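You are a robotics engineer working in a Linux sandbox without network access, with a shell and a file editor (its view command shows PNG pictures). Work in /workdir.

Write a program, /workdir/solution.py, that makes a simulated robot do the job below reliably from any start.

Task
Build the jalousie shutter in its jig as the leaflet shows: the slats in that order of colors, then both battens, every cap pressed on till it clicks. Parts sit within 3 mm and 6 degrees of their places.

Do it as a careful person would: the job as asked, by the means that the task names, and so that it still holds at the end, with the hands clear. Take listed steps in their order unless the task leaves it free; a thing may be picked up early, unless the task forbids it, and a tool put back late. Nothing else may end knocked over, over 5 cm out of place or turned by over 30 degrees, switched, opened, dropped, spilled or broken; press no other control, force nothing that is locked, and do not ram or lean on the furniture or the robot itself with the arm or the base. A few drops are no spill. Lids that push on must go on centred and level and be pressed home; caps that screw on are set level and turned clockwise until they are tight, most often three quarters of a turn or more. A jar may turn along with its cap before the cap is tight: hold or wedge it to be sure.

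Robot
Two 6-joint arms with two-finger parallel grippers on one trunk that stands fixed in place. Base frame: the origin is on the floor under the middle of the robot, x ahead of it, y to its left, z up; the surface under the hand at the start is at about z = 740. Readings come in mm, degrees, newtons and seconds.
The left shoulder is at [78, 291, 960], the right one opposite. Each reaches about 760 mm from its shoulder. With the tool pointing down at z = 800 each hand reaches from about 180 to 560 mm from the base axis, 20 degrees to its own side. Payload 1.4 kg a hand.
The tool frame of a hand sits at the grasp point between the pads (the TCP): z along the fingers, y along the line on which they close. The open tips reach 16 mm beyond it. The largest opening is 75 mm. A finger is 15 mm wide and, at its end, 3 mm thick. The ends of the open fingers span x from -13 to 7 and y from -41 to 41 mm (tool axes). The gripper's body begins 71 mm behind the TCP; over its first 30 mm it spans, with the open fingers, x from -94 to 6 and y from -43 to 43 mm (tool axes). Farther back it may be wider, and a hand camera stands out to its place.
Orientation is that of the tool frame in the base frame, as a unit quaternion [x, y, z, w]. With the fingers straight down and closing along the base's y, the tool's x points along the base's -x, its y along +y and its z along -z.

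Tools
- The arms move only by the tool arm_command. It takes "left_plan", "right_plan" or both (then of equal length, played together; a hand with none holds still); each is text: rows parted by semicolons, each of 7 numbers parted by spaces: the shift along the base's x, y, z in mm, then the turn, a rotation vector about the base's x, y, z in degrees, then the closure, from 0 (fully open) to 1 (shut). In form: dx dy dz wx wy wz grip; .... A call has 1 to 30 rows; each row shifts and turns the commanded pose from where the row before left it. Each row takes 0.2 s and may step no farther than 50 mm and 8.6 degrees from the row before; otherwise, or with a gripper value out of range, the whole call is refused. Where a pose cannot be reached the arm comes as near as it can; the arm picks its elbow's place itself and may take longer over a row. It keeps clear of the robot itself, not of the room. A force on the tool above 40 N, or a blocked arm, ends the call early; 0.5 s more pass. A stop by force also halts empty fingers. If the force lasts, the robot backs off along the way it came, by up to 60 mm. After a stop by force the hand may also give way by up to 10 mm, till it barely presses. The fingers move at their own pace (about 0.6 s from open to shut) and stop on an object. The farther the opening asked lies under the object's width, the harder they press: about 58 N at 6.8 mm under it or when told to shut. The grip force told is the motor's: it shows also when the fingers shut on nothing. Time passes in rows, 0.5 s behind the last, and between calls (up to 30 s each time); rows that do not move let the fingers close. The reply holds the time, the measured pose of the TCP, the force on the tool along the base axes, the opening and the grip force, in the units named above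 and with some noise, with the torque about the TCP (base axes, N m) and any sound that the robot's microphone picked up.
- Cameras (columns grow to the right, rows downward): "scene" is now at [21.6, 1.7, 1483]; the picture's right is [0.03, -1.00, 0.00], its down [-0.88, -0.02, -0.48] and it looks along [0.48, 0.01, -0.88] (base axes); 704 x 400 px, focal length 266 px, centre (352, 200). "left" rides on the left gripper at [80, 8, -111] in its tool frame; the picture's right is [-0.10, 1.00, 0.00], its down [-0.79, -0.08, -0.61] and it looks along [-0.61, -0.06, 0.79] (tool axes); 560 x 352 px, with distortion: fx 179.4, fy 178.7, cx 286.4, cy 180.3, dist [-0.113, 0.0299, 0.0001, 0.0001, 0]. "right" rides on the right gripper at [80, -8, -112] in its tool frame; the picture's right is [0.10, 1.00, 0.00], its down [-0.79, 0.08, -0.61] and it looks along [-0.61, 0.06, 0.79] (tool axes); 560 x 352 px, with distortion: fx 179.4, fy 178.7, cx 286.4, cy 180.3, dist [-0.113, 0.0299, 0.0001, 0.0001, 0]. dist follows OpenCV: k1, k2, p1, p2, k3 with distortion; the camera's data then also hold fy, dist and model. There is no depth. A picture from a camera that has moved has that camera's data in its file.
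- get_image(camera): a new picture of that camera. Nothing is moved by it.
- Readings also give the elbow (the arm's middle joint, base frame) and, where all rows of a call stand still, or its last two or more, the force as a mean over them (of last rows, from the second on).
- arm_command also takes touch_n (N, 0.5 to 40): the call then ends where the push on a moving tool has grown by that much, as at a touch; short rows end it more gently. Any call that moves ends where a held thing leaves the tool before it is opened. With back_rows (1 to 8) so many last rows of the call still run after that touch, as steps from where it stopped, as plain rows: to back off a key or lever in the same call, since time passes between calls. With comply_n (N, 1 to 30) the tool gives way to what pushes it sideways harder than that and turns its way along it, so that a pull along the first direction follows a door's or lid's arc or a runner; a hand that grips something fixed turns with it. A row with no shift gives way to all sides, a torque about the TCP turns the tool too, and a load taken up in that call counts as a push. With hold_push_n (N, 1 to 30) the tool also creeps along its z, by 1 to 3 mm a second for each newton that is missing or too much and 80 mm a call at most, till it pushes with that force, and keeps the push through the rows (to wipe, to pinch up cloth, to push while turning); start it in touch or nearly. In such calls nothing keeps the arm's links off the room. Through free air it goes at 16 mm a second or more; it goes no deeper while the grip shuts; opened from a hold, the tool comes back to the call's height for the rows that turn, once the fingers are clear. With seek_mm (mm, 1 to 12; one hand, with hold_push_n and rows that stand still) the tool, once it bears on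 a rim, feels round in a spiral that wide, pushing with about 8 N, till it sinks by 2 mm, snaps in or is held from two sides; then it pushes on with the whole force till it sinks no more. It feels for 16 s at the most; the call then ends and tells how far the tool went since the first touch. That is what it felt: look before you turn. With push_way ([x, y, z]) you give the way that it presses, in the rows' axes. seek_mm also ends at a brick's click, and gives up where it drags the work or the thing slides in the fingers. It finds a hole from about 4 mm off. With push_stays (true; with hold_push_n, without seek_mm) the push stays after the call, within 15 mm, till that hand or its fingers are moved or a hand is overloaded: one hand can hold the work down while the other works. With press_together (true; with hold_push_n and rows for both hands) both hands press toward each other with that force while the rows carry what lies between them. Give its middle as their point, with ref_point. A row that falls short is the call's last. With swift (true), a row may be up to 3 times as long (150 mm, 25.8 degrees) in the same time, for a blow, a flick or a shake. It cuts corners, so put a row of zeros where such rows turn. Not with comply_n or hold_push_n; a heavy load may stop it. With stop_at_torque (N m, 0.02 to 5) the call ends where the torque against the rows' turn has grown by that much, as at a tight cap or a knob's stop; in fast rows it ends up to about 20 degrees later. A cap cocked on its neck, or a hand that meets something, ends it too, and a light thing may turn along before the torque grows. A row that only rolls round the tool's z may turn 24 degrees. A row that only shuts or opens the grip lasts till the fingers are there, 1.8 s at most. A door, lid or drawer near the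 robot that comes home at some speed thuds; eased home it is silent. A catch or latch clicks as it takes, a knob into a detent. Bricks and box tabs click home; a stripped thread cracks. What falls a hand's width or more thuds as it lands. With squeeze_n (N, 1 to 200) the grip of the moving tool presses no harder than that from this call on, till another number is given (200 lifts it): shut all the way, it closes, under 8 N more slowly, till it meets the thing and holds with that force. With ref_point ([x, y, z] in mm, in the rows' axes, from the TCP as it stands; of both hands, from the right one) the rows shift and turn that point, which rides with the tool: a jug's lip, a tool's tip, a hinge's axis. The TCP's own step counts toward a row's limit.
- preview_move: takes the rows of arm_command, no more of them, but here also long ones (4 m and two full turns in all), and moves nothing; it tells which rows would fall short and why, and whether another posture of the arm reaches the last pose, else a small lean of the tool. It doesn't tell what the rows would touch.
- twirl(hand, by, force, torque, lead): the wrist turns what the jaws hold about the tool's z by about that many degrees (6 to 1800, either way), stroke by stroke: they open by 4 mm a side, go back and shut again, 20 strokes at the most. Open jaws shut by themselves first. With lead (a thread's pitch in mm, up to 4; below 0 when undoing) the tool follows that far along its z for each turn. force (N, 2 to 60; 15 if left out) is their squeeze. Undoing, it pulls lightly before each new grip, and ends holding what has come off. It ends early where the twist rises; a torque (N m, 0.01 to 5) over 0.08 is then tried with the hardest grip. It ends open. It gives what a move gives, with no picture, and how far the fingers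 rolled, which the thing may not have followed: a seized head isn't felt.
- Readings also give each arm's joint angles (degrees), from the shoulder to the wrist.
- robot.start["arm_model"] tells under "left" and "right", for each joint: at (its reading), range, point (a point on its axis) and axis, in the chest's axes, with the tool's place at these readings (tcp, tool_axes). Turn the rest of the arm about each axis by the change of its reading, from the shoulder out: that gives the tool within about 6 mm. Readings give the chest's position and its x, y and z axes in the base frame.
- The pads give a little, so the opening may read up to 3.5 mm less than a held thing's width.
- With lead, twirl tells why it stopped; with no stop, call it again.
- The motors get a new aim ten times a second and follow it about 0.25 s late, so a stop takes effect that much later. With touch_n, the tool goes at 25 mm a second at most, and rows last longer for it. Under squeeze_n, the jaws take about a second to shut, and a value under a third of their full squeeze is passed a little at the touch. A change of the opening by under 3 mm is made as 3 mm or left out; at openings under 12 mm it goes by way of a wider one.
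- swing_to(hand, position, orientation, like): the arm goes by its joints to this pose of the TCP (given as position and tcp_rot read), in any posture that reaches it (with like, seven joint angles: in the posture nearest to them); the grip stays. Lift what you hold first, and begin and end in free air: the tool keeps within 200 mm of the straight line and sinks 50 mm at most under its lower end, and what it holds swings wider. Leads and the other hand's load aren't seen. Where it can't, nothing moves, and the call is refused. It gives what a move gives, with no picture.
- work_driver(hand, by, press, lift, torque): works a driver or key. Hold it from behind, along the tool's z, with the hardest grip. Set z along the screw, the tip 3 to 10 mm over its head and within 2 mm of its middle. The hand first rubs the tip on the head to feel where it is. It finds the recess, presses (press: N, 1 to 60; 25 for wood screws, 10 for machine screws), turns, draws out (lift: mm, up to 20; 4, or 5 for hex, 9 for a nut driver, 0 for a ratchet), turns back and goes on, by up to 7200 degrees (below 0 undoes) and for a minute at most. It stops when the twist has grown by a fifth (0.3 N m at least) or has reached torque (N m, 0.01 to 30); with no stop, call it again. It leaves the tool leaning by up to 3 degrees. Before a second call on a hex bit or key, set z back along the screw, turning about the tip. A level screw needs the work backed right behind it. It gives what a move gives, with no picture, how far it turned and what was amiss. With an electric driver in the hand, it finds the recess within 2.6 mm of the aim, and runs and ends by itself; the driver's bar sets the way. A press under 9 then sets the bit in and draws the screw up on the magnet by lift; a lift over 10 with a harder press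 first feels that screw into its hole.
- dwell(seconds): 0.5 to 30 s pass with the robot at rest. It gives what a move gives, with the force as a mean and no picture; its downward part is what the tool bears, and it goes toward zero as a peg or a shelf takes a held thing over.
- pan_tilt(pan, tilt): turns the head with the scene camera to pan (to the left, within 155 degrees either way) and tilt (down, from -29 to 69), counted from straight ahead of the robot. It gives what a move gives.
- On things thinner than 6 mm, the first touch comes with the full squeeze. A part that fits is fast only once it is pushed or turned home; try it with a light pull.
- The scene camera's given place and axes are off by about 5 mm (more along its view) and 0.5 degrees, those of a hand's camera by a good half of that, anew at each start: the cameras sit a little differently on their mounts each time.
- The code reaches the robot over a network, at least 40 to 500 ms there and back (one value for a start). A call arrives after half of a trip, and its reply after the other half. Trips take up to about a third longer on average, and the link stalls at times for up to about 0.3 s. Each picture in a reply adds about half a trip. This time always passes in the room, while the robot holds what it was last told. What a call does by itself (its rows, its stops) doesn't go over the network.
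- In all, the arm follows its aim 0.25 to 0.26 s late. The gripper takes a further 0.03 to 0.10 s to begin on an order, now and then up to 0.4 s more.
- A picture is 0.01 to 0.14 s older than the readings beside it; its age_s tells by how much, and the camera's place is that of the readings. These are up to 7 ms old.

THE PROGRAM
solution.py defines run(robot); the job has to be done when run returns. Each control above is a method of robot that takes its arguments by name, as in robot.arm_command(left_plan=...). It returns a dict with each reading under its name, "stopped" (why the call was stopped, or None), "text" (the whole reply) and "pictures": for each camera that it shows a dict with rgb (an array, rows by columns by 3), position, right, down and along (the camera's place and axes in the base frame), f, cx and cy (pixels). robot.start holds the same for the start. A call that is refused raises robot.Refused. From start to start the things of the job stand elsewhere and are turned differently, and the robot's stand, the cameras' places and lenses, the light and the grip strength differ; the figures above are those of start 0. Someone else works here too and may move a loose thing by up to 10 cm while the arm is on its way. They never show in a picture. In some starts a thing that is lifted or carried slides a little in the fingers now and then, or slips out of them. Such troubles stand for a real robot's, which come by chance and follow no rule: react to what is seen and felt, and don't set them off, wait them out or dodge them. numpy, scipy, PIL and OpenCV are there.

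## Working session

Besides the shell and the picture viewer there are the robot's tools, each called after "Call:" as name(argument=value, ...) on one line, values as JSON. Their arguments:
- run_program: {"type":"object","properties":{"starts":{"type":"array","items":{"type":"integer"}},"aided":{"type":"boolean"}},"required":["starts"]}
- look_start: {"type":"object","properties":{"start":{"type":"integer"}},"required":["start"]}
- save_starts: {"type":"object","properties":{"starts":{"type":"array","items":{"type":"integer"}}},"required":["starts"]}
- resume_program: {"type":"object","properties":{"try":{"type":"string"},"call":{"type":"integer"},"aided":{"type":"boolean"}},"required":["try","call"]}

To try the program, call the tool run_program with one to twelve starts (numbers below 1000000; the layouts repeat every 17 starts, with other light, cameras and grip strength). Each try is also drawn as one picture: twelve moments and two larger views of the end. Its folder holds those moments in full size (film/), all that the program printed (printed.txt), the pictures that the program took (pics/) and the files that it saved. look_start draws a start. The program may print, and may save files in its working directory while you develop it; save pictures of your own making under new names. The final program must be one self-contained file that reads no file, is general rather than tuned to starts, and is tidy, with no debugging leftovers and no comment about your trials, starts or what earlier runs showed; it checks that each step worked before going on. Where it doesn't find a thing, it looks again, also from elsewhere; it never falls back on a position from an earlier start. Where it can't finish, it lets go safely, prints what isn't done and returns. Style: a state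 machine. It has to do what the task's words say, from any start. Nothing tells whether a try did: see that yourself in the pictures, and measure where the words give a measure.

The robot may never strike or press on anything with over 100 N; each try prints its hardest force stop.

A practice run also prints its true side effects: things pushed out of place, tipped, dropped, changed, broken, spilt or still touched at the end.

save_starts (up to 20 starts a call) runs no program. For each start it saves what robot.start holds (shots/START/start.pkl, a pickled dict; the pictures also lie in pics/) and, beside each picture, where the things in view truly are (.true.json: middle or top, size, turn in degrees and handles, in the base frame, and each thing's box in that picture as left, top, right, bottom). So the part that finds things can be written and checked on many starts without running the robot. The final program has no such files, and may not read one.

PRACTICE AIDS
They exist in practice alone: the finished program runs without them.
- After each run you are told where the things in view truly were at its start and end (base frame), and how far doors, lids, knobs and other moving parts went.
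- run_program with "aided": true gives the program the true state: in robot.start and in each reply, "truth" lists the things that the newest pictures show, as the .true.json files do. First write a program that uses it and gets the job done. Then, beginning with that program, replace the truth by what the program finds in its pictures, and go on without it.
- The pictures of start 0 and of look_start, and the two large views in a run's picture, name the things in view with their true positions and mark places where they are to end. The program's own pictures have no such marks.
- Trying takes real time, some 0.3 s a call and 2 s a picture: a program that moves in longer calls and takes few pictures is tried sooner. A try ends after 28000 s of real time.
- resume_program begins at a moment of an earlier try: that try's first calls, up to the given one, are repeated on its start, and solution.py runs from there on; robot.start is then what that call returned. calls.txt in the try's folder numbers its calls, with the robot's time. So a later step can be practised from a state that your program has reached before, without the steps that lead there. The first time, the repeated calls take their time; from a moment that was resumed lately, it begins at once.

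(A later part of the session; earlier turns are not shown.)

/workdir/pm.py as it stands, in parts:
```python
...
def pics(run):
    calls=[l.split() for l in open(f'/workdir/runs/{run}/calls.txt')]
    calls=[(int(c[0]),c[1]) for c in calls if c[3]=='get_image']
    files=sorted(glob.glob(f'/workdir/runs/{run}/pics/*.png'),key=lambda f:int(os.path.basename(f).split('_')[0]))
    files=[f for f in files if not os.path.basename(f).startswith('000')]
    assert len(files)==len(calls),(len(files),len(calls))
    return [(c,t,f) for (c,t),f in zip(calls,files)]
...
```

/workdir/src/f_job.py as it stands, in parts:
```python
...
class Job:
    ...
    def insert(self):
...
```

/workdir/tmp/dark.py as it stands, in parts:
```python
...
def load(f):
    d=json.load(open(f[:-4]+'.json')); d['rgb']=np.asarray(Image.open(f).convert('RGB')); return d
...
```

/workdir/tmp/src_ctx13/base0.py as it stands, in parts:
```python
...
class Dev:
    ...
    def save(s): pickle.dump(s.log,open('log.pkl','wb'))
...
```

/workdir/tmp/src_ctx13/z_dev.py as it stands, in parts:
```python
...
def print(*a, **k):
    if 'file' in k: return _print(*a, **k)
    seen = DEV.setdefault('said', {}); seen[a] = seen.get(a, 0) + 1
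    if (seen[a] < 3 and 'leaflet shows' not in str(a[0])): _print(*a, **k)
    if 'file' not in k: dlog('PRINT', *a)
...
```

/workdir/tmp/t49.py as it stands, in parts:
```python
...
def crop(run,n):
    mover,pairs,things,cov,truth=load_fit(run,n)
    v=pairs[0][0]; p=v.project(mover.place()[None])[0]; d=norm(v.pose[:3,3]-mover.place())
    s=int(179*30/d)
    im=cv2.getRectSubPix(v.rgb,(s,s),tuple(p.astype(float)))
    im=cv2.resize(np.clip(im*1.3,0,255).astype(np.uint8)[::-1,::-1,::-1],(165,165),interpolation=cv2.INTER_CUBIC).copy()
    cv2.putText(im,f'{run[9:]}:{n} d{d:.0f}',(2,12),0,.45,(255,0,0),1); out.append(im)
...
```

View /workdir/tmp/z.png

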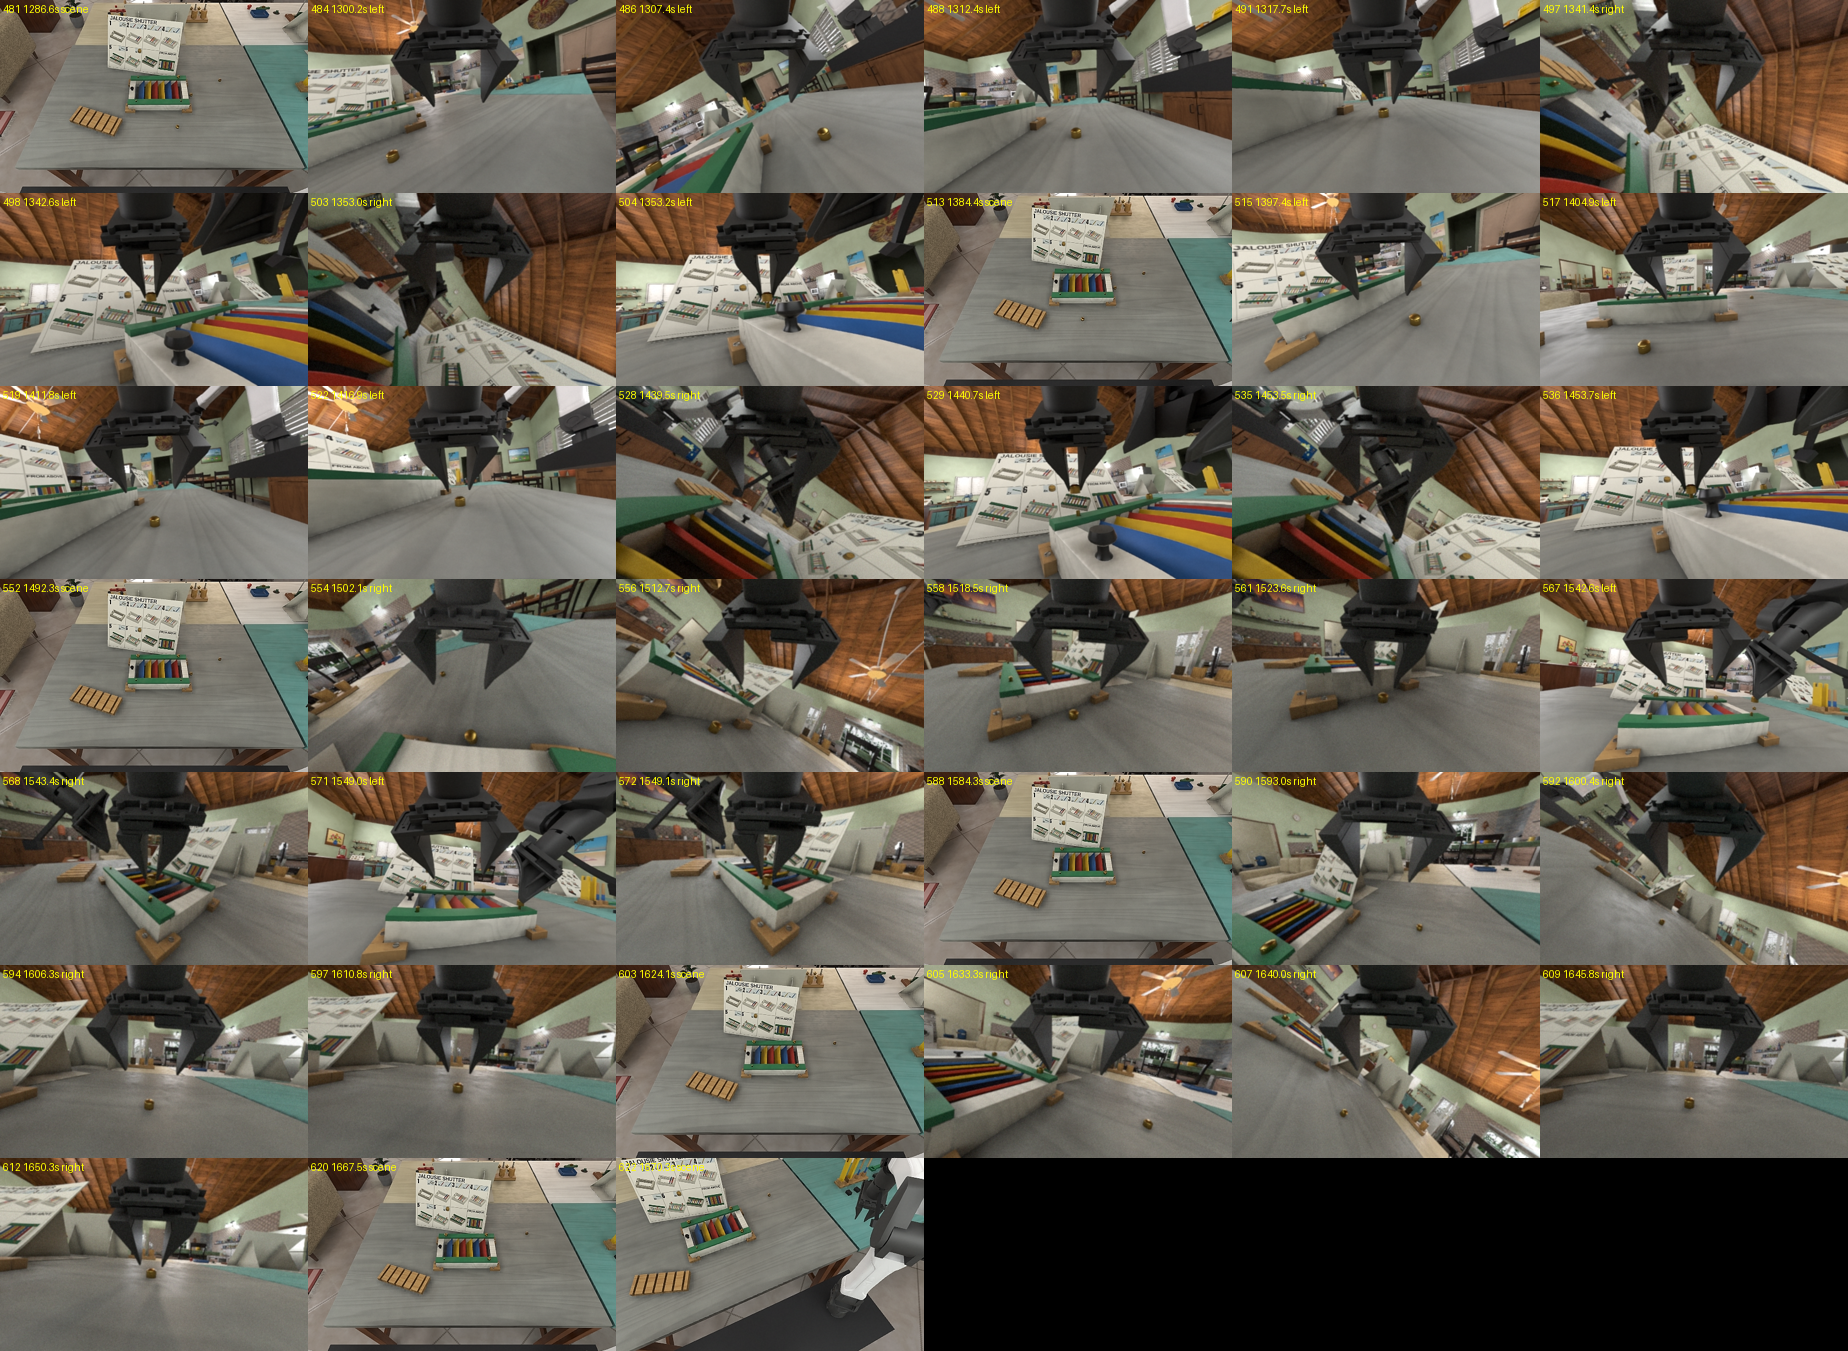

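```bash
cd /workdir && cat > tmp/t85.py <<'E'
import sys,json
sys.path.insert(0,'/workdir')
from pm import pics
import numpy as np, cv2
from PIL import Image, ImageDraw
P=pics('043_start281')
for c,t,f in P:
    if 'scene' in f and c<=622:
        d=json.load(open(f[:-4]+'.json'))
        im=np.array(Image.open(f).convert('RGB')).astype(float)
        pos=np.array(d['position']);R=np.array([d['right'],d['down'],d['along']])
        def proj(p):
            q=R@(np.array(p)-pos); return q[:2]/q[2]*d['f']+(d['cx'],d['cy'])
        u,v=proj((770,-380,747)).round().astype(int)
        w=im[v-14:v+14,u-14:u+14]; s=(w[...,0]+w[...,1])/2-w[...,2]; s=s-np.median(s)
        s=np.where(s>0.5*s.max(),s,0); yy,xx=np.mgrid[:28,:28]
        pu,pv=u-14+(s*xx).sum()/s.sum(),v-14+(s*yy).sum()/s.sum()
        ray=R.T@np.array([(pu-d['cx'])/d['f'],(pv-d['cy'])/d['f'],1]); p=pos+ray*(747-pos[2])/ray[2]
        print(c,t,p.round(),round(s.max()))
ims=[]
for c,t,f in P:
    if c in (594,597,609,612):
        im=Image.open(f).convert('RGB').rotate(180).crop((200,120,360,280)).resize((480,480),Image.BICUBIC); ImageDraw.Draw(im).text((3,3),str(c),fill=(255,255,0)); ims.append(im)
        d=json.load(open(f[:-4]+'.json')); print(c,np.round(d['position']),np.round(d['along'],2))
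W=Image.new('RGB',(480*len(ims),480))
for i,im in enumerate(ims): W.paste(im,(480*i,0))
W.save('tmp/z.png')
E
python3 tmp/t85.py
```

```text
6 9.7 [ 759. -380.  747.] 38
45 116.6 [ 759. -380.  747.] 37
96 255.6 [ 759. -380.  747.] 37
150 398.4 [ 759. -380.  747.] 36
195 523.5 [ 759. -380.  747.] 36
249 663.8 [ 759. -380.  747.] 36
295 791.1 [ 759. -380.  747.] 36
303 810.1 [ 759. -380.  747.] 36
335 882.2 [ 759. -380.  747.] 36
382 1013.7 [ 759. -380.  747.] 37
408 1093.0 [ 759. -380.  747.] 36
425 1143.4 [ 759. -380.  747.] 36
461 1233.3 [ 759. -380.  747.] 36
481 1286.6 [ 759. -380.  747.] 36
513 1384.4 [ 759. -380.  747.] 36
552 1492.3 [ 760. -380.  747.] 36
588 1584.3 [ 759. -380.  747.] 36
603 1624.1 [ 775. -377.  747.] 36
620 1667.5 [ 800. -383.  747.] 35
622 1670.3 [ 797. -384.  747.] 42
594 [ 604. -368.  825.] [ 1.   -0.02  0.02]
597 [ 607. -373.  794.] [ 1.   -0.02  0.03]
609 [ 623. -366.  816.] [ 1.   -0.02  0.06]
612 [ 623. -366.  782.] [ 1.   -0.02  0.05]
```

View /workdir/tmp/z.png

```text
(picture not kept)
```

```bash
cd /workdir && cat src/e_plan.py
```

```text
# ---------------------------------------------------------------- grips and berths

PAD, TIP = np.array([2.0, 0.0, 12.0]), np.array([[-3.0, 0.0, 16.0], [6.0, 0.0, 16.0]])
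UPRIGHT = np.array([0.0, 0.0, -1.0])
GAPE, LET_GO = 14.0, 7.0


class Grips:
    """Poses of the tool in a part's axes, the widths that they close on, and how awkward they are."""

    def __init__(self, poses, widths, costs):
        self.poses = np.reshape(poses, (-1, 4, 4))
        self.widths, self.costs = (np.broadcast_to(values, len(self.poses)) for values in (widths, costs))

    def __getitem__(self, which):
        return Grips(self.poses[which], self.widths[which], self.costs[which])

    def __add__(self, other):
        return Grips(np.r_[self.poses, other.poses], np.r_[self.widths, other.widths], np.r_[self.costs, other.costs])

    def __len__(self):
        return len(self.poses)

    def plus(self, costs):
        """Those grips that are still possible with these further costs."""
        return Grips(self.poses, self.widths, self.costs + costs)[np.isfinite(costs)]

    def shortlist(self, count, chance):
        return self[np.argsort(self.costs + chance.exponential(0.6, len(self)))[:count]]

    def under(self, symmetries):
        count = len(symmetries)
        return Grips(symmetries @ self.poses[:, None], self.widths.repeat(count), self.costs.repeat(count))


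def pinch(offset, lean, floor):
    """Grips from above that close along y at x = offset, lean toward x, and reach down to z = floor."""
    leaning = turn(Y, -lean) @ DOWN
    lowest = carry(leaning, TIP - PAD)[..., Z].min(-1)
    return shift(offset, 0.0, floor - lowest) @ leaning @ shift(*-PAD)


def slat_grips():
    """By the faces, or by the long edges when it lies flat."""
    offset, lean = grid(np.arange(-48, 49, 12), np.arange(-20, 56, 5)).T
    costs = (offset / 45) ** 2 + ((lean - 20) / 40) ** 2
    return (Grips(pinch(offset, lean, SLAT_HALF[Z] - 15), 2 * SLAT_HALF[Y], costs)
            + Grips(turn(X, -90.0) @ pinch(offset, lean, 1 - SLAT_HALF[Y]), 2 * SLAT_HALF[Z], costs + 1)[::3])


def batten_grips():
    """Across the width; rolled so that the pads bear on two opposite edges; or by the faces at a corner."""
    offset, lean, roll = grid(np.arange(-140, 141, 20), np.arange(-24, 65, 8), (0, -15, 15, -21, 21)).T
    cos, sin = np.cos(np.radians(roll)), np.abs(np.sin(np.radians(roll)))
    bite = np.where(roll == 0, BATTEN_HALF[Z] - 1, np.abs(BATTEN_HALF[Y] * sin - BATTEN_HALF[Z] * cos) + 5)
    costs = (offset / 80) ** 2 + ((lean - 15) / 45) ** 2 + (roll / 11) ** 2
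    across = Grips(turn(X, roll) @ pinch(offset, lean, -bite), 2 * (BATTEN_HALF[Y] * cos + BATTEN_HALF[Z] * sin), costs)
    heading, flip = grid(np.arange(10, 91, 8), (0, 180)).T
    corner = shift(BATTEN_HALF[X] - 13, 13 - BATTEN_HALF[Y]) @ turn(Z, heading) @ turn(X, -90.0) @ turn(Z, flip)
    return across + Grips(corner @ shift(*-PAD), 2 * BATTEN_HALF[Z], 3.0)


def cap_grips():
    """Low down on its wall; for a long reach also a little higher."""
    lean, far = np.r_[-50:45:5, 45:58:1.25], np.r_[50:61:1.25]
    return (Grips(pinch(0.0, lean, 4.0 - CAP_HEIGHT / 2), 2 * CAP_RADIUS, ((lean - 15) / 30) ** 2)
            + Grips(pinch(0.0, far, 6.0 - CAP_HEIGHT / 2), 2 * CAP_RADIUS, ((far - 15) / 30) ** 2 + 2.5))


def postures():
    """Poses of the hand at every heading and lean, with the edge of its fingertips at the origin."""
    heading, lean = grid(np.arange(0, 360, 15), np.arange(-45, 61, 7.5)).T
    return Grips(turn(Z, heading) @ turn(Y, -lean) @ DOWN @ shift(*-TIP[(lean >= 0) * 1].T), 0.0, (lean / 30) ** 2)


HALF_TURNS = np.array([np.eye(4)] + [turn(axis, 180.0) for axis in (Z, X, Y)])
GRIPS = {Slat: slat_grips(), Batten: batten_grips(), Cap: cap_grips()}
ALL_ROUND = Grips(turn(Y, np.arange(0.0, 360.0, 7.5)) @ shift(*-PAD), 2 * CAP_RADIUS, 0.0)
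POSTURES = postures()
PART_SKIN = {kind: kind.SOLID.skin(14) for kind in GRIPS}
SYMMETRIES = {Slat: HALF_TURNS, Batten: HALF_TURNS, Cap: turn(Z, np.arange(0.0, 360.0, 5.0))}


class Berth:
    """Where a part belongs. It goes in along its z and meets the frame `entry` mm before it is home.

    `stops` lists how far from home its going in is checked, and `releases` how far from home it may be let go.
    `targets` are the poses that will do; a cap may come tilted, since it rights itself.
    """

    def __init__(self, name, kind, colour, home, entry=0.0, stops=(), releases=(0,), tilts=(0, -7, 7)):
        self.name, self.kind, self.colour, self.home, self.way = name, kind, colour, home, -home[:3, Z]
        self.entry, self.stops, self.releases = entry, stops, releases
        self.targets, self.costs = home @ HALF_TURNS, np.zeros(len(HALF_TURNS))
        if kind is Cap:
            heading, tilt = grid(np.arange(0, 360, 6 if entry else 12), tilts).T
            mouth = MOUTH[0, Z] + (0.0 if entry else CAP_RADIUS * np.abs(np.sin(np.radians(tilt))))
            self.targets = home @ shift(z=mouth) @ turn(Z, heading) @ turn(Y, tilt) @ shift(*-MOUTH[0])
            self.costs = np.abs(tilt) / 3.5

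    def short_of(self, pose, length):
        return shift(*-length * self.way) @ pose

    def offsets(self, pose, wanted):
        """By how much the corners of a part's leading end are off where they should be."""
        depths = carry(wanted, self.kind.SOLID.corners) @ self.way
        leading = MOUTH if self.kind is Cap else self.kind.SOLID.corners[depths > depths.max() - 1]
        return carry(pose, leading) - carry(wanted, leading)

    def aside(self, pose, wanted):
        return norm(np.cross(self.offsets(pose, wanted), self.way)).max()

    def behind(self, pose, wanted):
        return -(self.offsets(pose, wanted) @ self.way).min()


def berths(frame, order):
    """The leaflet's steps: the slats from the right, the far and the near batten, and the caps."""
    result = [Berth(f'slat {number + 1}', Slat, colour, frame.pose @ shift(0.0, y + 14.8, 25.9) @ turn(X, GROOVE_SLANT),
                    52.0, (43, 36), (4, 8, 12, 17, 23)) for number, (y, colour) in enumerate(zip(GROOVES, order))]
    result += [Berth(f'the {name} batten', Batten, 'green', frame.pose @ shift(x, 0.0, FRAME_TOP + BATTEN_HALF[Z])
                     @ turn(Z, 90.0), PIN_TOP - FRAME_TOP, (8,), (2, 5, 8, 10, 12))
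               for name, x in (('far', PINS[0, X]), ('near', PINS[-1, X]))]
    height = FRAME_TOP + 2 * BATTEN_HALF[Z]
    return result + [Berth(f'cap {number + 1}', Cap, 'brass', frame.pose @ shift(x, y, height + CAP_HEIGHT / 2),
                           PIN_TOP - height) for number, (x, y) in enumerate(PINS)]


# ---------------------------------------------------------------- planning

PARKED = np.array([-45.0, 2.0, 98.0, 65.0, 90.0, 0.0])
STAND_OFF, CLEAR_STRIP = 40.0, (-290.0, -200.0)
SWAP_COST, RELAY_COST, LAST_RESORT = 2.0, 3.0, 40.0
WITHDRAWAL, RUN_UP, RAKED_TO = 28.0, 16.0, (660.0, 675.0, 690.0)


def strain(spare, least, weight=18.0):
    """The cost of working with this much to spare; a little less than the least is a last resort."""
    return np.select([spare > least, spare > least - 1.5], [weight / (np.maximum(spare, 0) + 2), LAST_RESORT], np.inf)


def off_trunk(points):
    """How far a cloud of points keeps from the trunk and the shoulders."""
    return np.maximum(points[..., X] - 172.0, np.abs(points[..., Y]) - 400.0).min(-1)


class Planner:
    """Chooses grips, hand-overs, viewpoints and routes that the arms can reach and that touch nothing.

    With some `whim` it strays from its best choice, so that a step that failed is tried in another way.
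    """

    def __init__(self, arms, bench, chance, whim=0.0):
        self.arms, self.bench, self.chance, self.whim, self.spots = arms, bench, chance, whim, {}

    def other(self, arm):
        return self.arms[arm is self.arms[0]]

    def without(self, part):
        """A planner for the time when a part has been picked up."""
        planner = copy.copy(self)
        planner.bench = copy.copy(self.bench)
        planner.bench.loose = [other for other in self.bench.loose if other is not part]
        return planner

    def uniform(self, low, high, count):
        return self.chance.uniform(low, high, (count,) + np.shape(low))

    def room(self, arm, tools, openings, things):
        """How much room the hand has to spare at each pose. The fingertips may go right down to the table."""
        points, margins = arm.skin(tools, openings)
        height = points[..., Z] - TABLE
        height = np.where((margins == 0) & (height > 0.3), np.inf, height - 0.3)
        room = (np.minimum(distance(points, things, 40.0), height) - margins).min(-1)
        return np.minimum(off_trunk(points) - 15, room)

    def link_room(self, arm, angles, things):
        """How far the arm's links keep from things and from the table at each of these angles."""
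        frames = arm.calibration.frames(angles)
        points = np.concatenate([carry(frames[:, joint], cloud) for joint, cloud in LINK_SKIN.items()], 1)
        return np.minimum(distance(points, things), points[..., Z] - TABLE).min(-1)

    def whole_room(self, arm, angles, opening, things, laden=True):
        """How much room the whole arm, with what it carries, has to spare at each of these angles."""
        tools = arm.calibration.frames(angles)[:, 6]
        points, margins = arm.skin(tools, opening)
        if laden and arm.part:
            load = carry(tools @ inverse(arm.grip), PART_SKIN[type(arm.part)])
            points, margins = np.concatenate([points, load], 1), np.r_[margins, np.zeros(load.shape[1])]
        room = (np.minimum(distance(points, things), points[..., Z] - TABLE) - margins).min(-1)
        return np.min([room, off_trunk(points), self.link_room(arm, angles, things) - 10], 0)

    def obstacles(self, arm):
        other = self.other(arm)
        return self.bench.things() + other.body() + ([other.part] if other.part else [])

    def rate(self, arm, tools, openings, way, stretch, things):
        """The cost of working at each of these poses of the tool, coming along a way and drawing back."""
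        stations = shift(*np.outer(-way, (0, 0.4 * stretch, stretch)))[:, None] @ tools.reshape(-1, 4, 4)
        stations = np.concatenate([stations, stations[:1] @ shift(z=-WITHDRAWAL)])
        angles, slack = arm.calibration.solve(stations)
        costs = strain(slack.min(0), 2.5) + self.chance.exponential(self.whim, slack.shape[1])
        openings = np.broadcast_to(openings, tools.shape[:-2]).ravel()
        for which in np.array_split(np.flatnonzero(np.isfinite(costs)), np.isfinite(costs).sum() // 300 + 1):
            costs[which] += strain(self.room(arm, stations[:, which], openings[which], things).min(0), 0.0, 4.0)
            costs[which] += strain(self.link_room(arm, angles[0, which], things) - 7.5, 0.0, 10.0)
        return costs.reshape(tools.shape[:-2])

    def grips(self, arm, kind):
        """The grips in which the palm and the camera stay off the part."""
        grips, palm = GRIPS[kind], PALM_SKIN[arm.side]
        return grips[(kind.SOLID.distance(carry(grips.poses, palm[:, :3])) - palm[:, 3]).min(-1) > 4]

    def picking(self, arm, part, grips, things=None):
        """The cost of picking a part up, for each grip and symmetry."""
        tools = part.pose @ SYMMETRIES[type(part)] @ grips.poses[:, None]
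        things = things or self.bench.things(part)
        costs = self.rate(arm, tools, grips.widths[:, None] + GAPE, UPRIGHT, STAND_OFF, things)
        for row, poses, width in zip(costs, tools, grips.widths):
            free = np.isfinite(row)
            row[free] += strain(self.shank_room(poses[free], width + GAPE, things), 2.0, 0.0)
        return costs

    @staticmethod
    def shank_room(tools, opening, things):
        """How far the fingers' shanks keep from things, checked finely enough to catch a batten's corner."""
        shank = SHANK_SKIN + (0, opening / 2, 0)
        return distance(carry(tools, np.vstack([shank, shank * (1, -1, 1)])), things, 5.0).min(-1)

    def placing(self, arm, berth, grips):
        """The cost of putting a part in its berth, for each grip, target and point of release."""
        tools = berth.targets @ grips.poses[:, None]
        return np.stack([self.rate(arm, berth.short_of(tools, release), grips.widths[:, None] + LET_GO, berth.way,
                                   berth.entry + 25 - release, self.bench.things()) + berth.costs + 0.07 * release
                         for release in berth.releases], -1)

    def meetings(self, kind):
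        """Poses in free air in which a part might change hands."""
        poses = shift(*self.uniform((270, -120, 880), (460, 120, 1020), 3000).T)
        poses[:, :3, :3] = Rotation.from_quat(self.chance.normal(size=(3000, 4))).as_matrix()
        return self.in_free_air(kind, poses)

    def in_free_air(self, kind, poses):
        return poses[carry(poses, kind.SOLID.corners)[..., Z].min(-1) > TABLE + 125]

    def hazard(self, kind, poses):
        """The cost of a part's being high up at these poses, or over anything but the bare table before the frame."""
        points = carry(inverse(self.bench.frame.pose) @ poses, grid((-0.7, 0, 0.7), (0,), (0,)) * kind.SOLID.extent)
        beyond, short = np.maximum(points[..., X] - CLEAR_STRIP[1], 0), np.maximum(CLEAR_STRIP[0] - points[..., X], 0)
        return (beyond / 40 + short / 15 + (points[..., Z] - 200) / 150).mean(-1)

    def swapping(self, giver, kind, gives, takes, meetings):
        """Yields, for each grip of the giver, the cost of handing over to each of the taker's at each meeting."""
        taker = self.other(giver)
        giving, taking = (strain(arm.calibration.solve(meetings @ grips.poses[:, None])[1], 10)
                          for arm, grips in ((giver, gives), (taker, takes)))
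        points, margins = taker.skin(takes.poses, takes.widths + GAPE)
        taking += self.hazard(kind, meetings)
        for pose, width, cost in zip(gives.poses, gives.widths, giving):
            room = (distance(points, giver.hand(pose, width + GAPE)) - margins).min(-1)
            crowding = np.where(room > 10, 15 / np.maximum(room, 1), np.inf)
            yield (SWAP_COST + crowding + takes.costs)[:, None] + cost + taking

    def takes(self, taker, berth, swaps):
        """The best grips for the hand that takes a part over, with what the rest of the way costs."""
        grips = self.grips(taker, berth.kind)
        grips = grips.shortlist(120, self.chance) if swaps else grips
        return self.onward(taker, berth, grips, swaps).shortlist(24, self.chance).under(SYMMETRIES[berth.kind])

    def free_spots(self, tilts=(0, -7, 7)):
        """Places on the table, before the frame, where a cap can be put down."""
        spots = self.bench.frame.pose @ shift(*grid((-265, -195), np.arange(-180, 181, 90), (CAP_HEIGHT / 2,)).T)
        return [Berth('the table', Cap, 'brass', spot, tilts=tilts)
                for spot in spots[distance(spots[:, :3, 3], self.bench.things()) > 45]]
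< truncated lines 277-283 >
...n zip(self.arms, grips)) for spot in self.free_spots()}
            self.spots[berth] = [(spot, costs[spot] + RELAY_COST) for spot in sorted(costs, key=costs.get)
                                 if np.isfinite(costs[spot])]
        return self.spots[berth]

    def onward(self, arm, berth, grips, swaps):
        """Adds to these grips the cost of bringing a part to its berth, changing grips at most so often."""
        if not len(grips):
            return grips
        direct = grips.plus(self.placing(arm, berth, grips).min((1, 2)))
        if not swaps:
            return direct
        few = grips.shortlist(5 if berth.kind is Cap else 30, self.chance)
        if berth.kind is Cap:
            costs = [self.placing(arm, spot, few).min((1, 2)) + cost for spot, cost in self.relays(berth)[:8]]
            return direct + few.plus(np.min(costs + [np.full(len(few), np.inf)], 0))
        takes = self.takes(self.other(arm), berth, swaps - 1)
        costs = self.swapping(arm, berth.kind, few, takes, self.meetings(berth.kind))
        return direct + few.plus(np.array([each.min(initial=np.inf) for each in costs]))

    def first_grip(self, parts, berth):
        """The part to pick up for a berth, the arm and the grip; None if it cannot be done."""
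        picks, options = [], []
        for part, arm in itertools.product(parts, self.arms):
            grips = self.grips(arm, berth.kind)
            picks.append((part, arm, grips.plus(self.picking(arm, part, grips).min(1))))
        for swaps, good_enough in enumerate((5.5, LAST_RESORT, np.inf)):
            for part, arm, grips in picks:
                grips = self.without(part).onward(arm, berth, grips, swaps)
                if len(grips):
                    options.append((grips.costs.min(), part, arm, grips[grips.costs.argmin()]))
            options.sort(key=lambda option: option[0])
            if options and options[0][0] < good_enough:
                return options[0][1:]
        return None

    def errand(self, caps, limit=np.inf):
        """A free spot, and the cap, the arm and the grip to bring one of these there; None if that costs too much.

        A cap that has fallen over is put down as nearly upright as the hand can turn it.
        """
        options = []
        for cap, arm in itertools.product(caps, self.arms):
            grips = self.grips(arm, Cap) if cap.stands() else ALL_ROUND
            grips = grips.plus(self.picking(arm, cap, grips).min(1) - grips.costs)
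            spots = self.free_spots() if cap.stands() else self.free_spots((0, -15, 15, -30, 30, -90, 90))
            for spot in spots if len(grips) and grips.costs.min() < limit else []:
                costs = grips.costs + self.placing(arm, spot, grips).min((1, 2))
                options.append((costs.min(), spot, cap, arm, grips[costs.argmin()]))
        best = min(options, key=lambda option: option[0], default=(np.inf,))
        return best[1:] if np.isfinite(best[0]) else None

    def fetching(self, cap):
        """The cost of picking a cap up when the frame has its battens and caps on."""
        shutter = [box((-98, 98), (-152, 152), (0, 56)), box((-91, 91), (-118, 118), (0, 70))]
        things = self.bench.fixtures() + [Thing(shutter, self.bench.frame.pose)]
        return min(self.picking(arm, cap, self.grips(arm, Cap)[::-2], things).min() for arm in self.arms)

    def raking(self, arm, cap, batten, grips, least_room):
        """Ways to draw a cap nearer with a batten's side: the cost, the grip, the batten's last pose and the stroke."""
        toward, things = cap.place() - shoulder(arm.side), self.bench.things(batten, cap)
        turned, afterward = grips.under(HALF_TURNS), {}
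        for side, angle, dip, reach in grid((1, -1), np.arange(16, 57, 4), (3, 7, 12, 18, 24), RAKED_TO):
            end = shift(26 - 0.55 * dip, -side * (BATTEN_HALF[Y] + CAP_RADIUS), BATTEN_HALF[Z] - CAP_HEIGHT / 2 - 1)
            touching = (shift(*cap.place()) @ turn(Z, side * angle + bearing(toward)) @ end
                        @ turn(Y, dip) @ shift(-BATTEN_HALF[X]))
            way, length = side * touching[:3, Y], max(norm(toward[:2]) - reach, 20) / np.sin(np.radians(angle))
            poses = shift(*np.outer(way, np.linspace(-RUN_UP, length, 8))) @ touching
            room = min(distance(carry(poses, PART_SKIN[Batten]), things).min(),
                       distance(cap.place() + np.outer(np.linspace(0, length, 5), way), things).min() - 20)
            if room < least_room:
                continue
            tools = poses[[0, -1], None] @ turned.poses
            costs = self.rate(arm, tools, turned.widths, UPRIGHT, STAND_OFF, things).max(0) + turned.costs
            best = costs.argmin()
            if np.isfinite(costs[best]) and (side, angle, reach) not in afterward:
                afterward[side, angle, reach] = self.fetching(Cap(shift(*length * way) @ cap.pose))
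            if np.isfinite(costs[best]) and afterward[side, angle, reach] < LAST_RESORT:
                yield (costs[best] + 20 / room + dip / 8 + length / 100 + 3 * afterward[side, angle, reach],
                       grips[best // len(HALF_TURNS)], poses[-1] @ HALF_TURNS[best % len(HALF_TURNS)],
                       (RUN_UP + length) * way)

    def rake_grip(self, battens, caps):
        """The batten, the arm and the grip with which these caps are best drawn nearer; None if none will do."""
        options = []
        for batten, arm in itertools.product(battens, self.arms):
            grips = self.grips(arm, Batten)
            grips = grips.plus(self.picking(arm, batten, grips).min(1))
            options += [(cost, batten, arm, grip) for cap in caps if len(grips)
                        for cost, grip, _, _ in self.raking(arm, cap, batten, grips, 7)]
        return min(options, key=lambda option: option[0])[1:] if options else None

    def poking(self, part, point, way, stretch):
        """The arm and the pose of its shut hand that best push on a point of a part."""
        tools, things = shift(*point) @ POSTURES.poses, self.bench.things()
        costs = np.array([self.rate(arm, shift(*-2 * way) @ tools, 0.0, way, stretch, things) for arm in self.arms])
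        palms = np.array([distance(carry(tools, PALM_SKIN[arm.side][:, :3]), [part]).min(1) for arm in self.arms])
        costs = np.where(palms > 5, costs + POSTURES.costs + 2 * norm(tools[:, :3, Z] - way), np.inf)
        if not np.isfinite(costs.min()):
            raise Trouble('no hand gets at the part to push it')
        which, pose = np.unravel_index(costs.argmin(), costs.shape)
        return self.arms[which], tools[pose]

    def resting(self, arm):
        """A pose of the tool at which what it holds lies low over a free place of the table; a cap stands upright."""
        places = shift(*grid((330, 420), np.arange(-400, 401, 100), (0,)).T)
        tools = (places[:, None] @ POSTURES.poses).reshape(-1, 4, 4)
        skin = carry(inverse(arm.grip), PART_SKIN[type(arm.part)])
        tools = shift(z=TABLE - np.minimum(carry(tools, skin)[..., Z].min(-1), -1.0)) @ tools
        points, things = carry(tools, skin), self.bench.things()
        costs = self.rate(arm, tools, arm.width + LET_GO, UPRIGHT, STAND_OFF, things) + points[..., Z].mean(-1) / 3
        costs += 15 * norm((tools @ inverse(arm.grip))[:, :3, Z] + UPRIGHT) * isinstance(arm.part, Cap)
        costs[distance(points, things).min(-1) < (35 if isinstance(arm.part, Cap) else 15)] = np.inf
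        if not np.isfinite(costs.min()):
            raise Trouble('there is no place to put the part down')
        return tools[costs.argmin()]

    def hand_over(self, giver, berth, swaps):
        """The cost, the taker's grip and the part's pose for the best hand-over; None if there is none."""
        takes, meetings, best = self.takes(self.other(giver), berth, swaps - 1), self.meetings(berth.kind), None
        for _ in range(3):
            costs = next(self.swapping(giver, berth.kind, Grips(giver.grip, giver.width, 0.0), takes, meetings))
            costs += 0.004 * norm(giver.calibration.solve(meetings @ giver.grip)[0] - giver.aim)
            cheapest = np.argsort(costs, None)[:min(np.isfinite(costs).sum(), 60)]
            ranked = list(zip(*np.unravel_index(cheapest, costs.shape)))
            best = next(((costs[take, meeting], takes[take], meetings[meeting]) for take, meeting in ranked
                         if self.can_meet(giver, takes[take], meetings[meeting], 9)), best)
            if ranked:
                near = meetings[[meeting for _, meeting in ranked[:12]]].repeat(100, 0)
                steps = self.chance.normal(0, (25, 25, 25, 10, 10, 10), (len(near), 6))
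                meetings = self.in_free_air(berth.kind, moved(near, steps))
        return best

    def can_meet(self, giver, take, pose, spare):
        """Tells whether each hand can come and go while the other holds the part at this pose."""
        taker, backs = self.other(giver), shift(z=-np.linspace(0, STAND_OFF + 15, 4))
        (giving, slack), (taking, more) = (arm.calibration.solve(pose @ grip @ backs)
                                           for arm, grip in ((giver, giver.grip), (taker, take.poses[0])))
        things, gape = self.bench.things(), max(take.widths[0], giver.width) + GAPE
        return (min(slack.min(), more.min()) > spare
                and self.whole_room(giver, giving, gape, things + taker.body(taking[0], gape), False).min() > spare
                and self.whole_room(taker, taking, gape, things + giver.body(giving[0], gape)).min() > spare)

    def viewpoints(self, arm, spot, distances, room, things, count):
        """Angles at which the arm has room and its camera sees a spot beyond the fingertips."""
        toward = spot - shoulder(arm.side)
        heading, tilt, lean, aside, ahead, far = self.uniform((-110, -40, 0, -35, 3, distances[0]),
                                                              (110, 40, 80, 35, 26, distances[1]), 8000).T
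        seen = shift(*arm.calibration.mount[:3, 3]) @ turn(X, aside) @ turn(Y, -ahead) @ shift(z=far)
        tools = (shift(*spot) @ turn(Z, heading + bearing(toward)) @ turn(X, tilt) @ turn(Y, -lean) @ DOWN
                 @ shift(*-seen[:, :3, 3].T))
        angles, slack = arm.calibration.solve(tools)
        angles, found = angles[slack > 8], np.zeros((0, 6))
        for some in np.array_split(angles, len(angles) // 300 + 1):
            if len(found) < count:
                found = np.vstack([found, some[self.whole_room(arm, some, FULL_OPENING, things) > room]])
        return found[:count]

    def insight(self, arm, angles, opening, part, others):
        """What a picture from these angles would tell about a part's pose relative to the frame."""
        body, things = arm.body(angles, opening), self.bench.things(part) + [part]
        view = View(arm.lens, body[2].pose @ arm.calibration.mount, body[:3] + others)
        marks = np.vstack([Edges(view, mark, things).slopes(view) for mark in self.bench.landmarks()])
        doubt = inverse(marks.T @ marks + inverse(spread(view, (2, 2, 2, 0.3, 0.3, 0.3))))
        edges = Edges(view, part, things)
        both = np.c_[edges.slopes(part), edges.slopes(view), edges.fringes(part)] / edges.tolerances[:, None]
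        both = both[view.lens.covers(carry(inverse(view.pose), edges.points), 25)]
        information = both.T @ both
        information[6:, 6:] += block_diag(inverse(doubt + spread(view, (0.4,) * 3 + (0,) * 3)), np.eye(3) / FRINGE ** 2)
        return information[:6, :6] - information[:6, 6:] @ np.linalg.solve(information[6:, 6:], information[6:, :6])

    def lookouts(self, arm, part, in_view, in_the_way, known=0.0):
        """Angles from which an arm's camera adds most to what is known of a part's pose, the best first."""
        things = self.bench.things() + [part] + in_the_way
        candidates = self.viewpoints(arm, part.place(), (150, 400), 20, things, 120)
        if self.whole_room(arm, arm.aim[None], FULL_OPENING, things)[0] > 20:
            candidates = np.vstack([candidates, arm.aim])
        known = known + inverse(spread(part, (2,) * 6))
        levers = np.radians(0.7 * norm(part.SOLID.extent * (1 - np.eye(3))))
        sizes = np.r_[1, 1, 1, (part.pose[:3, :3] ** 2) @ levers ** 2]
        costs = [np.sqrt(np.diag(inverse(known + self.insight(arm, angles, FULL_OPENING, part, in_view))) @ sizes)
                 * (1 + 0.0006 * norm(angles - arm.aim)) for angles in candidates]
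        return np.vstack([candidates[np.argsort(costs)], PARKED])

    def watching(self, worker, poses):
        """Lookouts for the idle arm while the other takes its part through these poses; the first one counts."""
        stations, part = worker.calibration.solve(poses @ worker.grip)[0], copy.copy(worker.part)
        part.pose, bodies = poses[0], [worker.body(angles) for angles in stations]
        known = self.insight(worker, stations[0], worker.width, part, [])
        return self.lookouts(self.other(worker), part, bodies[0], sum(bodies, [worker.part]), known)

    def route(self, arm, goal, wanted):
        """Waypoints by which the arm gets to these angles without touching anything; None if there are none."""
        things, opening = self.obstacles(arm), max(arm.opening, arm.width)
        ends = np.array([arm.aim, goal])
        lifts = shift(*self.uniform((-90, -60, 30), (10, 60, 170), 20).T)
        lifted = arm.calibration.solve(lifts[:, None] @ arm.calibration.frames(ends)[:, 6])[0].reshape(-1, 6)
        between = ends[0] + self.uniform((0,), (1,), 50) * (goal - ends[0]) + self.chance.normal(0, 22, (50, 6))
        nodes = np.vstack([ends, PARKED, lifted, between])
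        angles, slack = arm.calibration.solve(arm.calibration.frames(nodes)[:, 6])
        rooms = self.whole_room(arm, nodes, opening, things)
        usable = (np.arange(len(nodes)) < 2) | ((slack > 5) & (rooms > wanted + 5) & (norm(angles - nodes) < 1))
        if rooms[1] < 0:
            return None
        nodes, rooms = nodes[usable], rooms[usable]
        lengths = norm((nodes[:, None] - nodes) * (1, 1, 0.8, 0.5, 0.4, 0.3)) + 3
        proven = np.zeros(lengths.shape, bool)
        for _ in range(150):
            total, before = dijkstra(lengths, indices=1, return_predecessors=True)
            if not np.isfinite(total[0]):
                return None
            path = [0]
            while path[-1] != 1:
                path.append(before[path[-1]])
            for a, b in zip(path, path[1:]):
                if not proven[a, b]:
                    room = self.whole_room(arm, np.array(arm.steps(nodes[a], nodes[b], 12)), opening, things).min()
                    if room < min(wanted, min(rooms[a], rooms[b]) - 1, max(0.7 * min(rooms[a], rooms[b]), 0)):
                        lengths[a, b] = lengths[b, a] = np.inf
                        break
                    proven[a, b] = proven[b, a] = True
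            else:
                return nodes[path[1:]]
        return None
```

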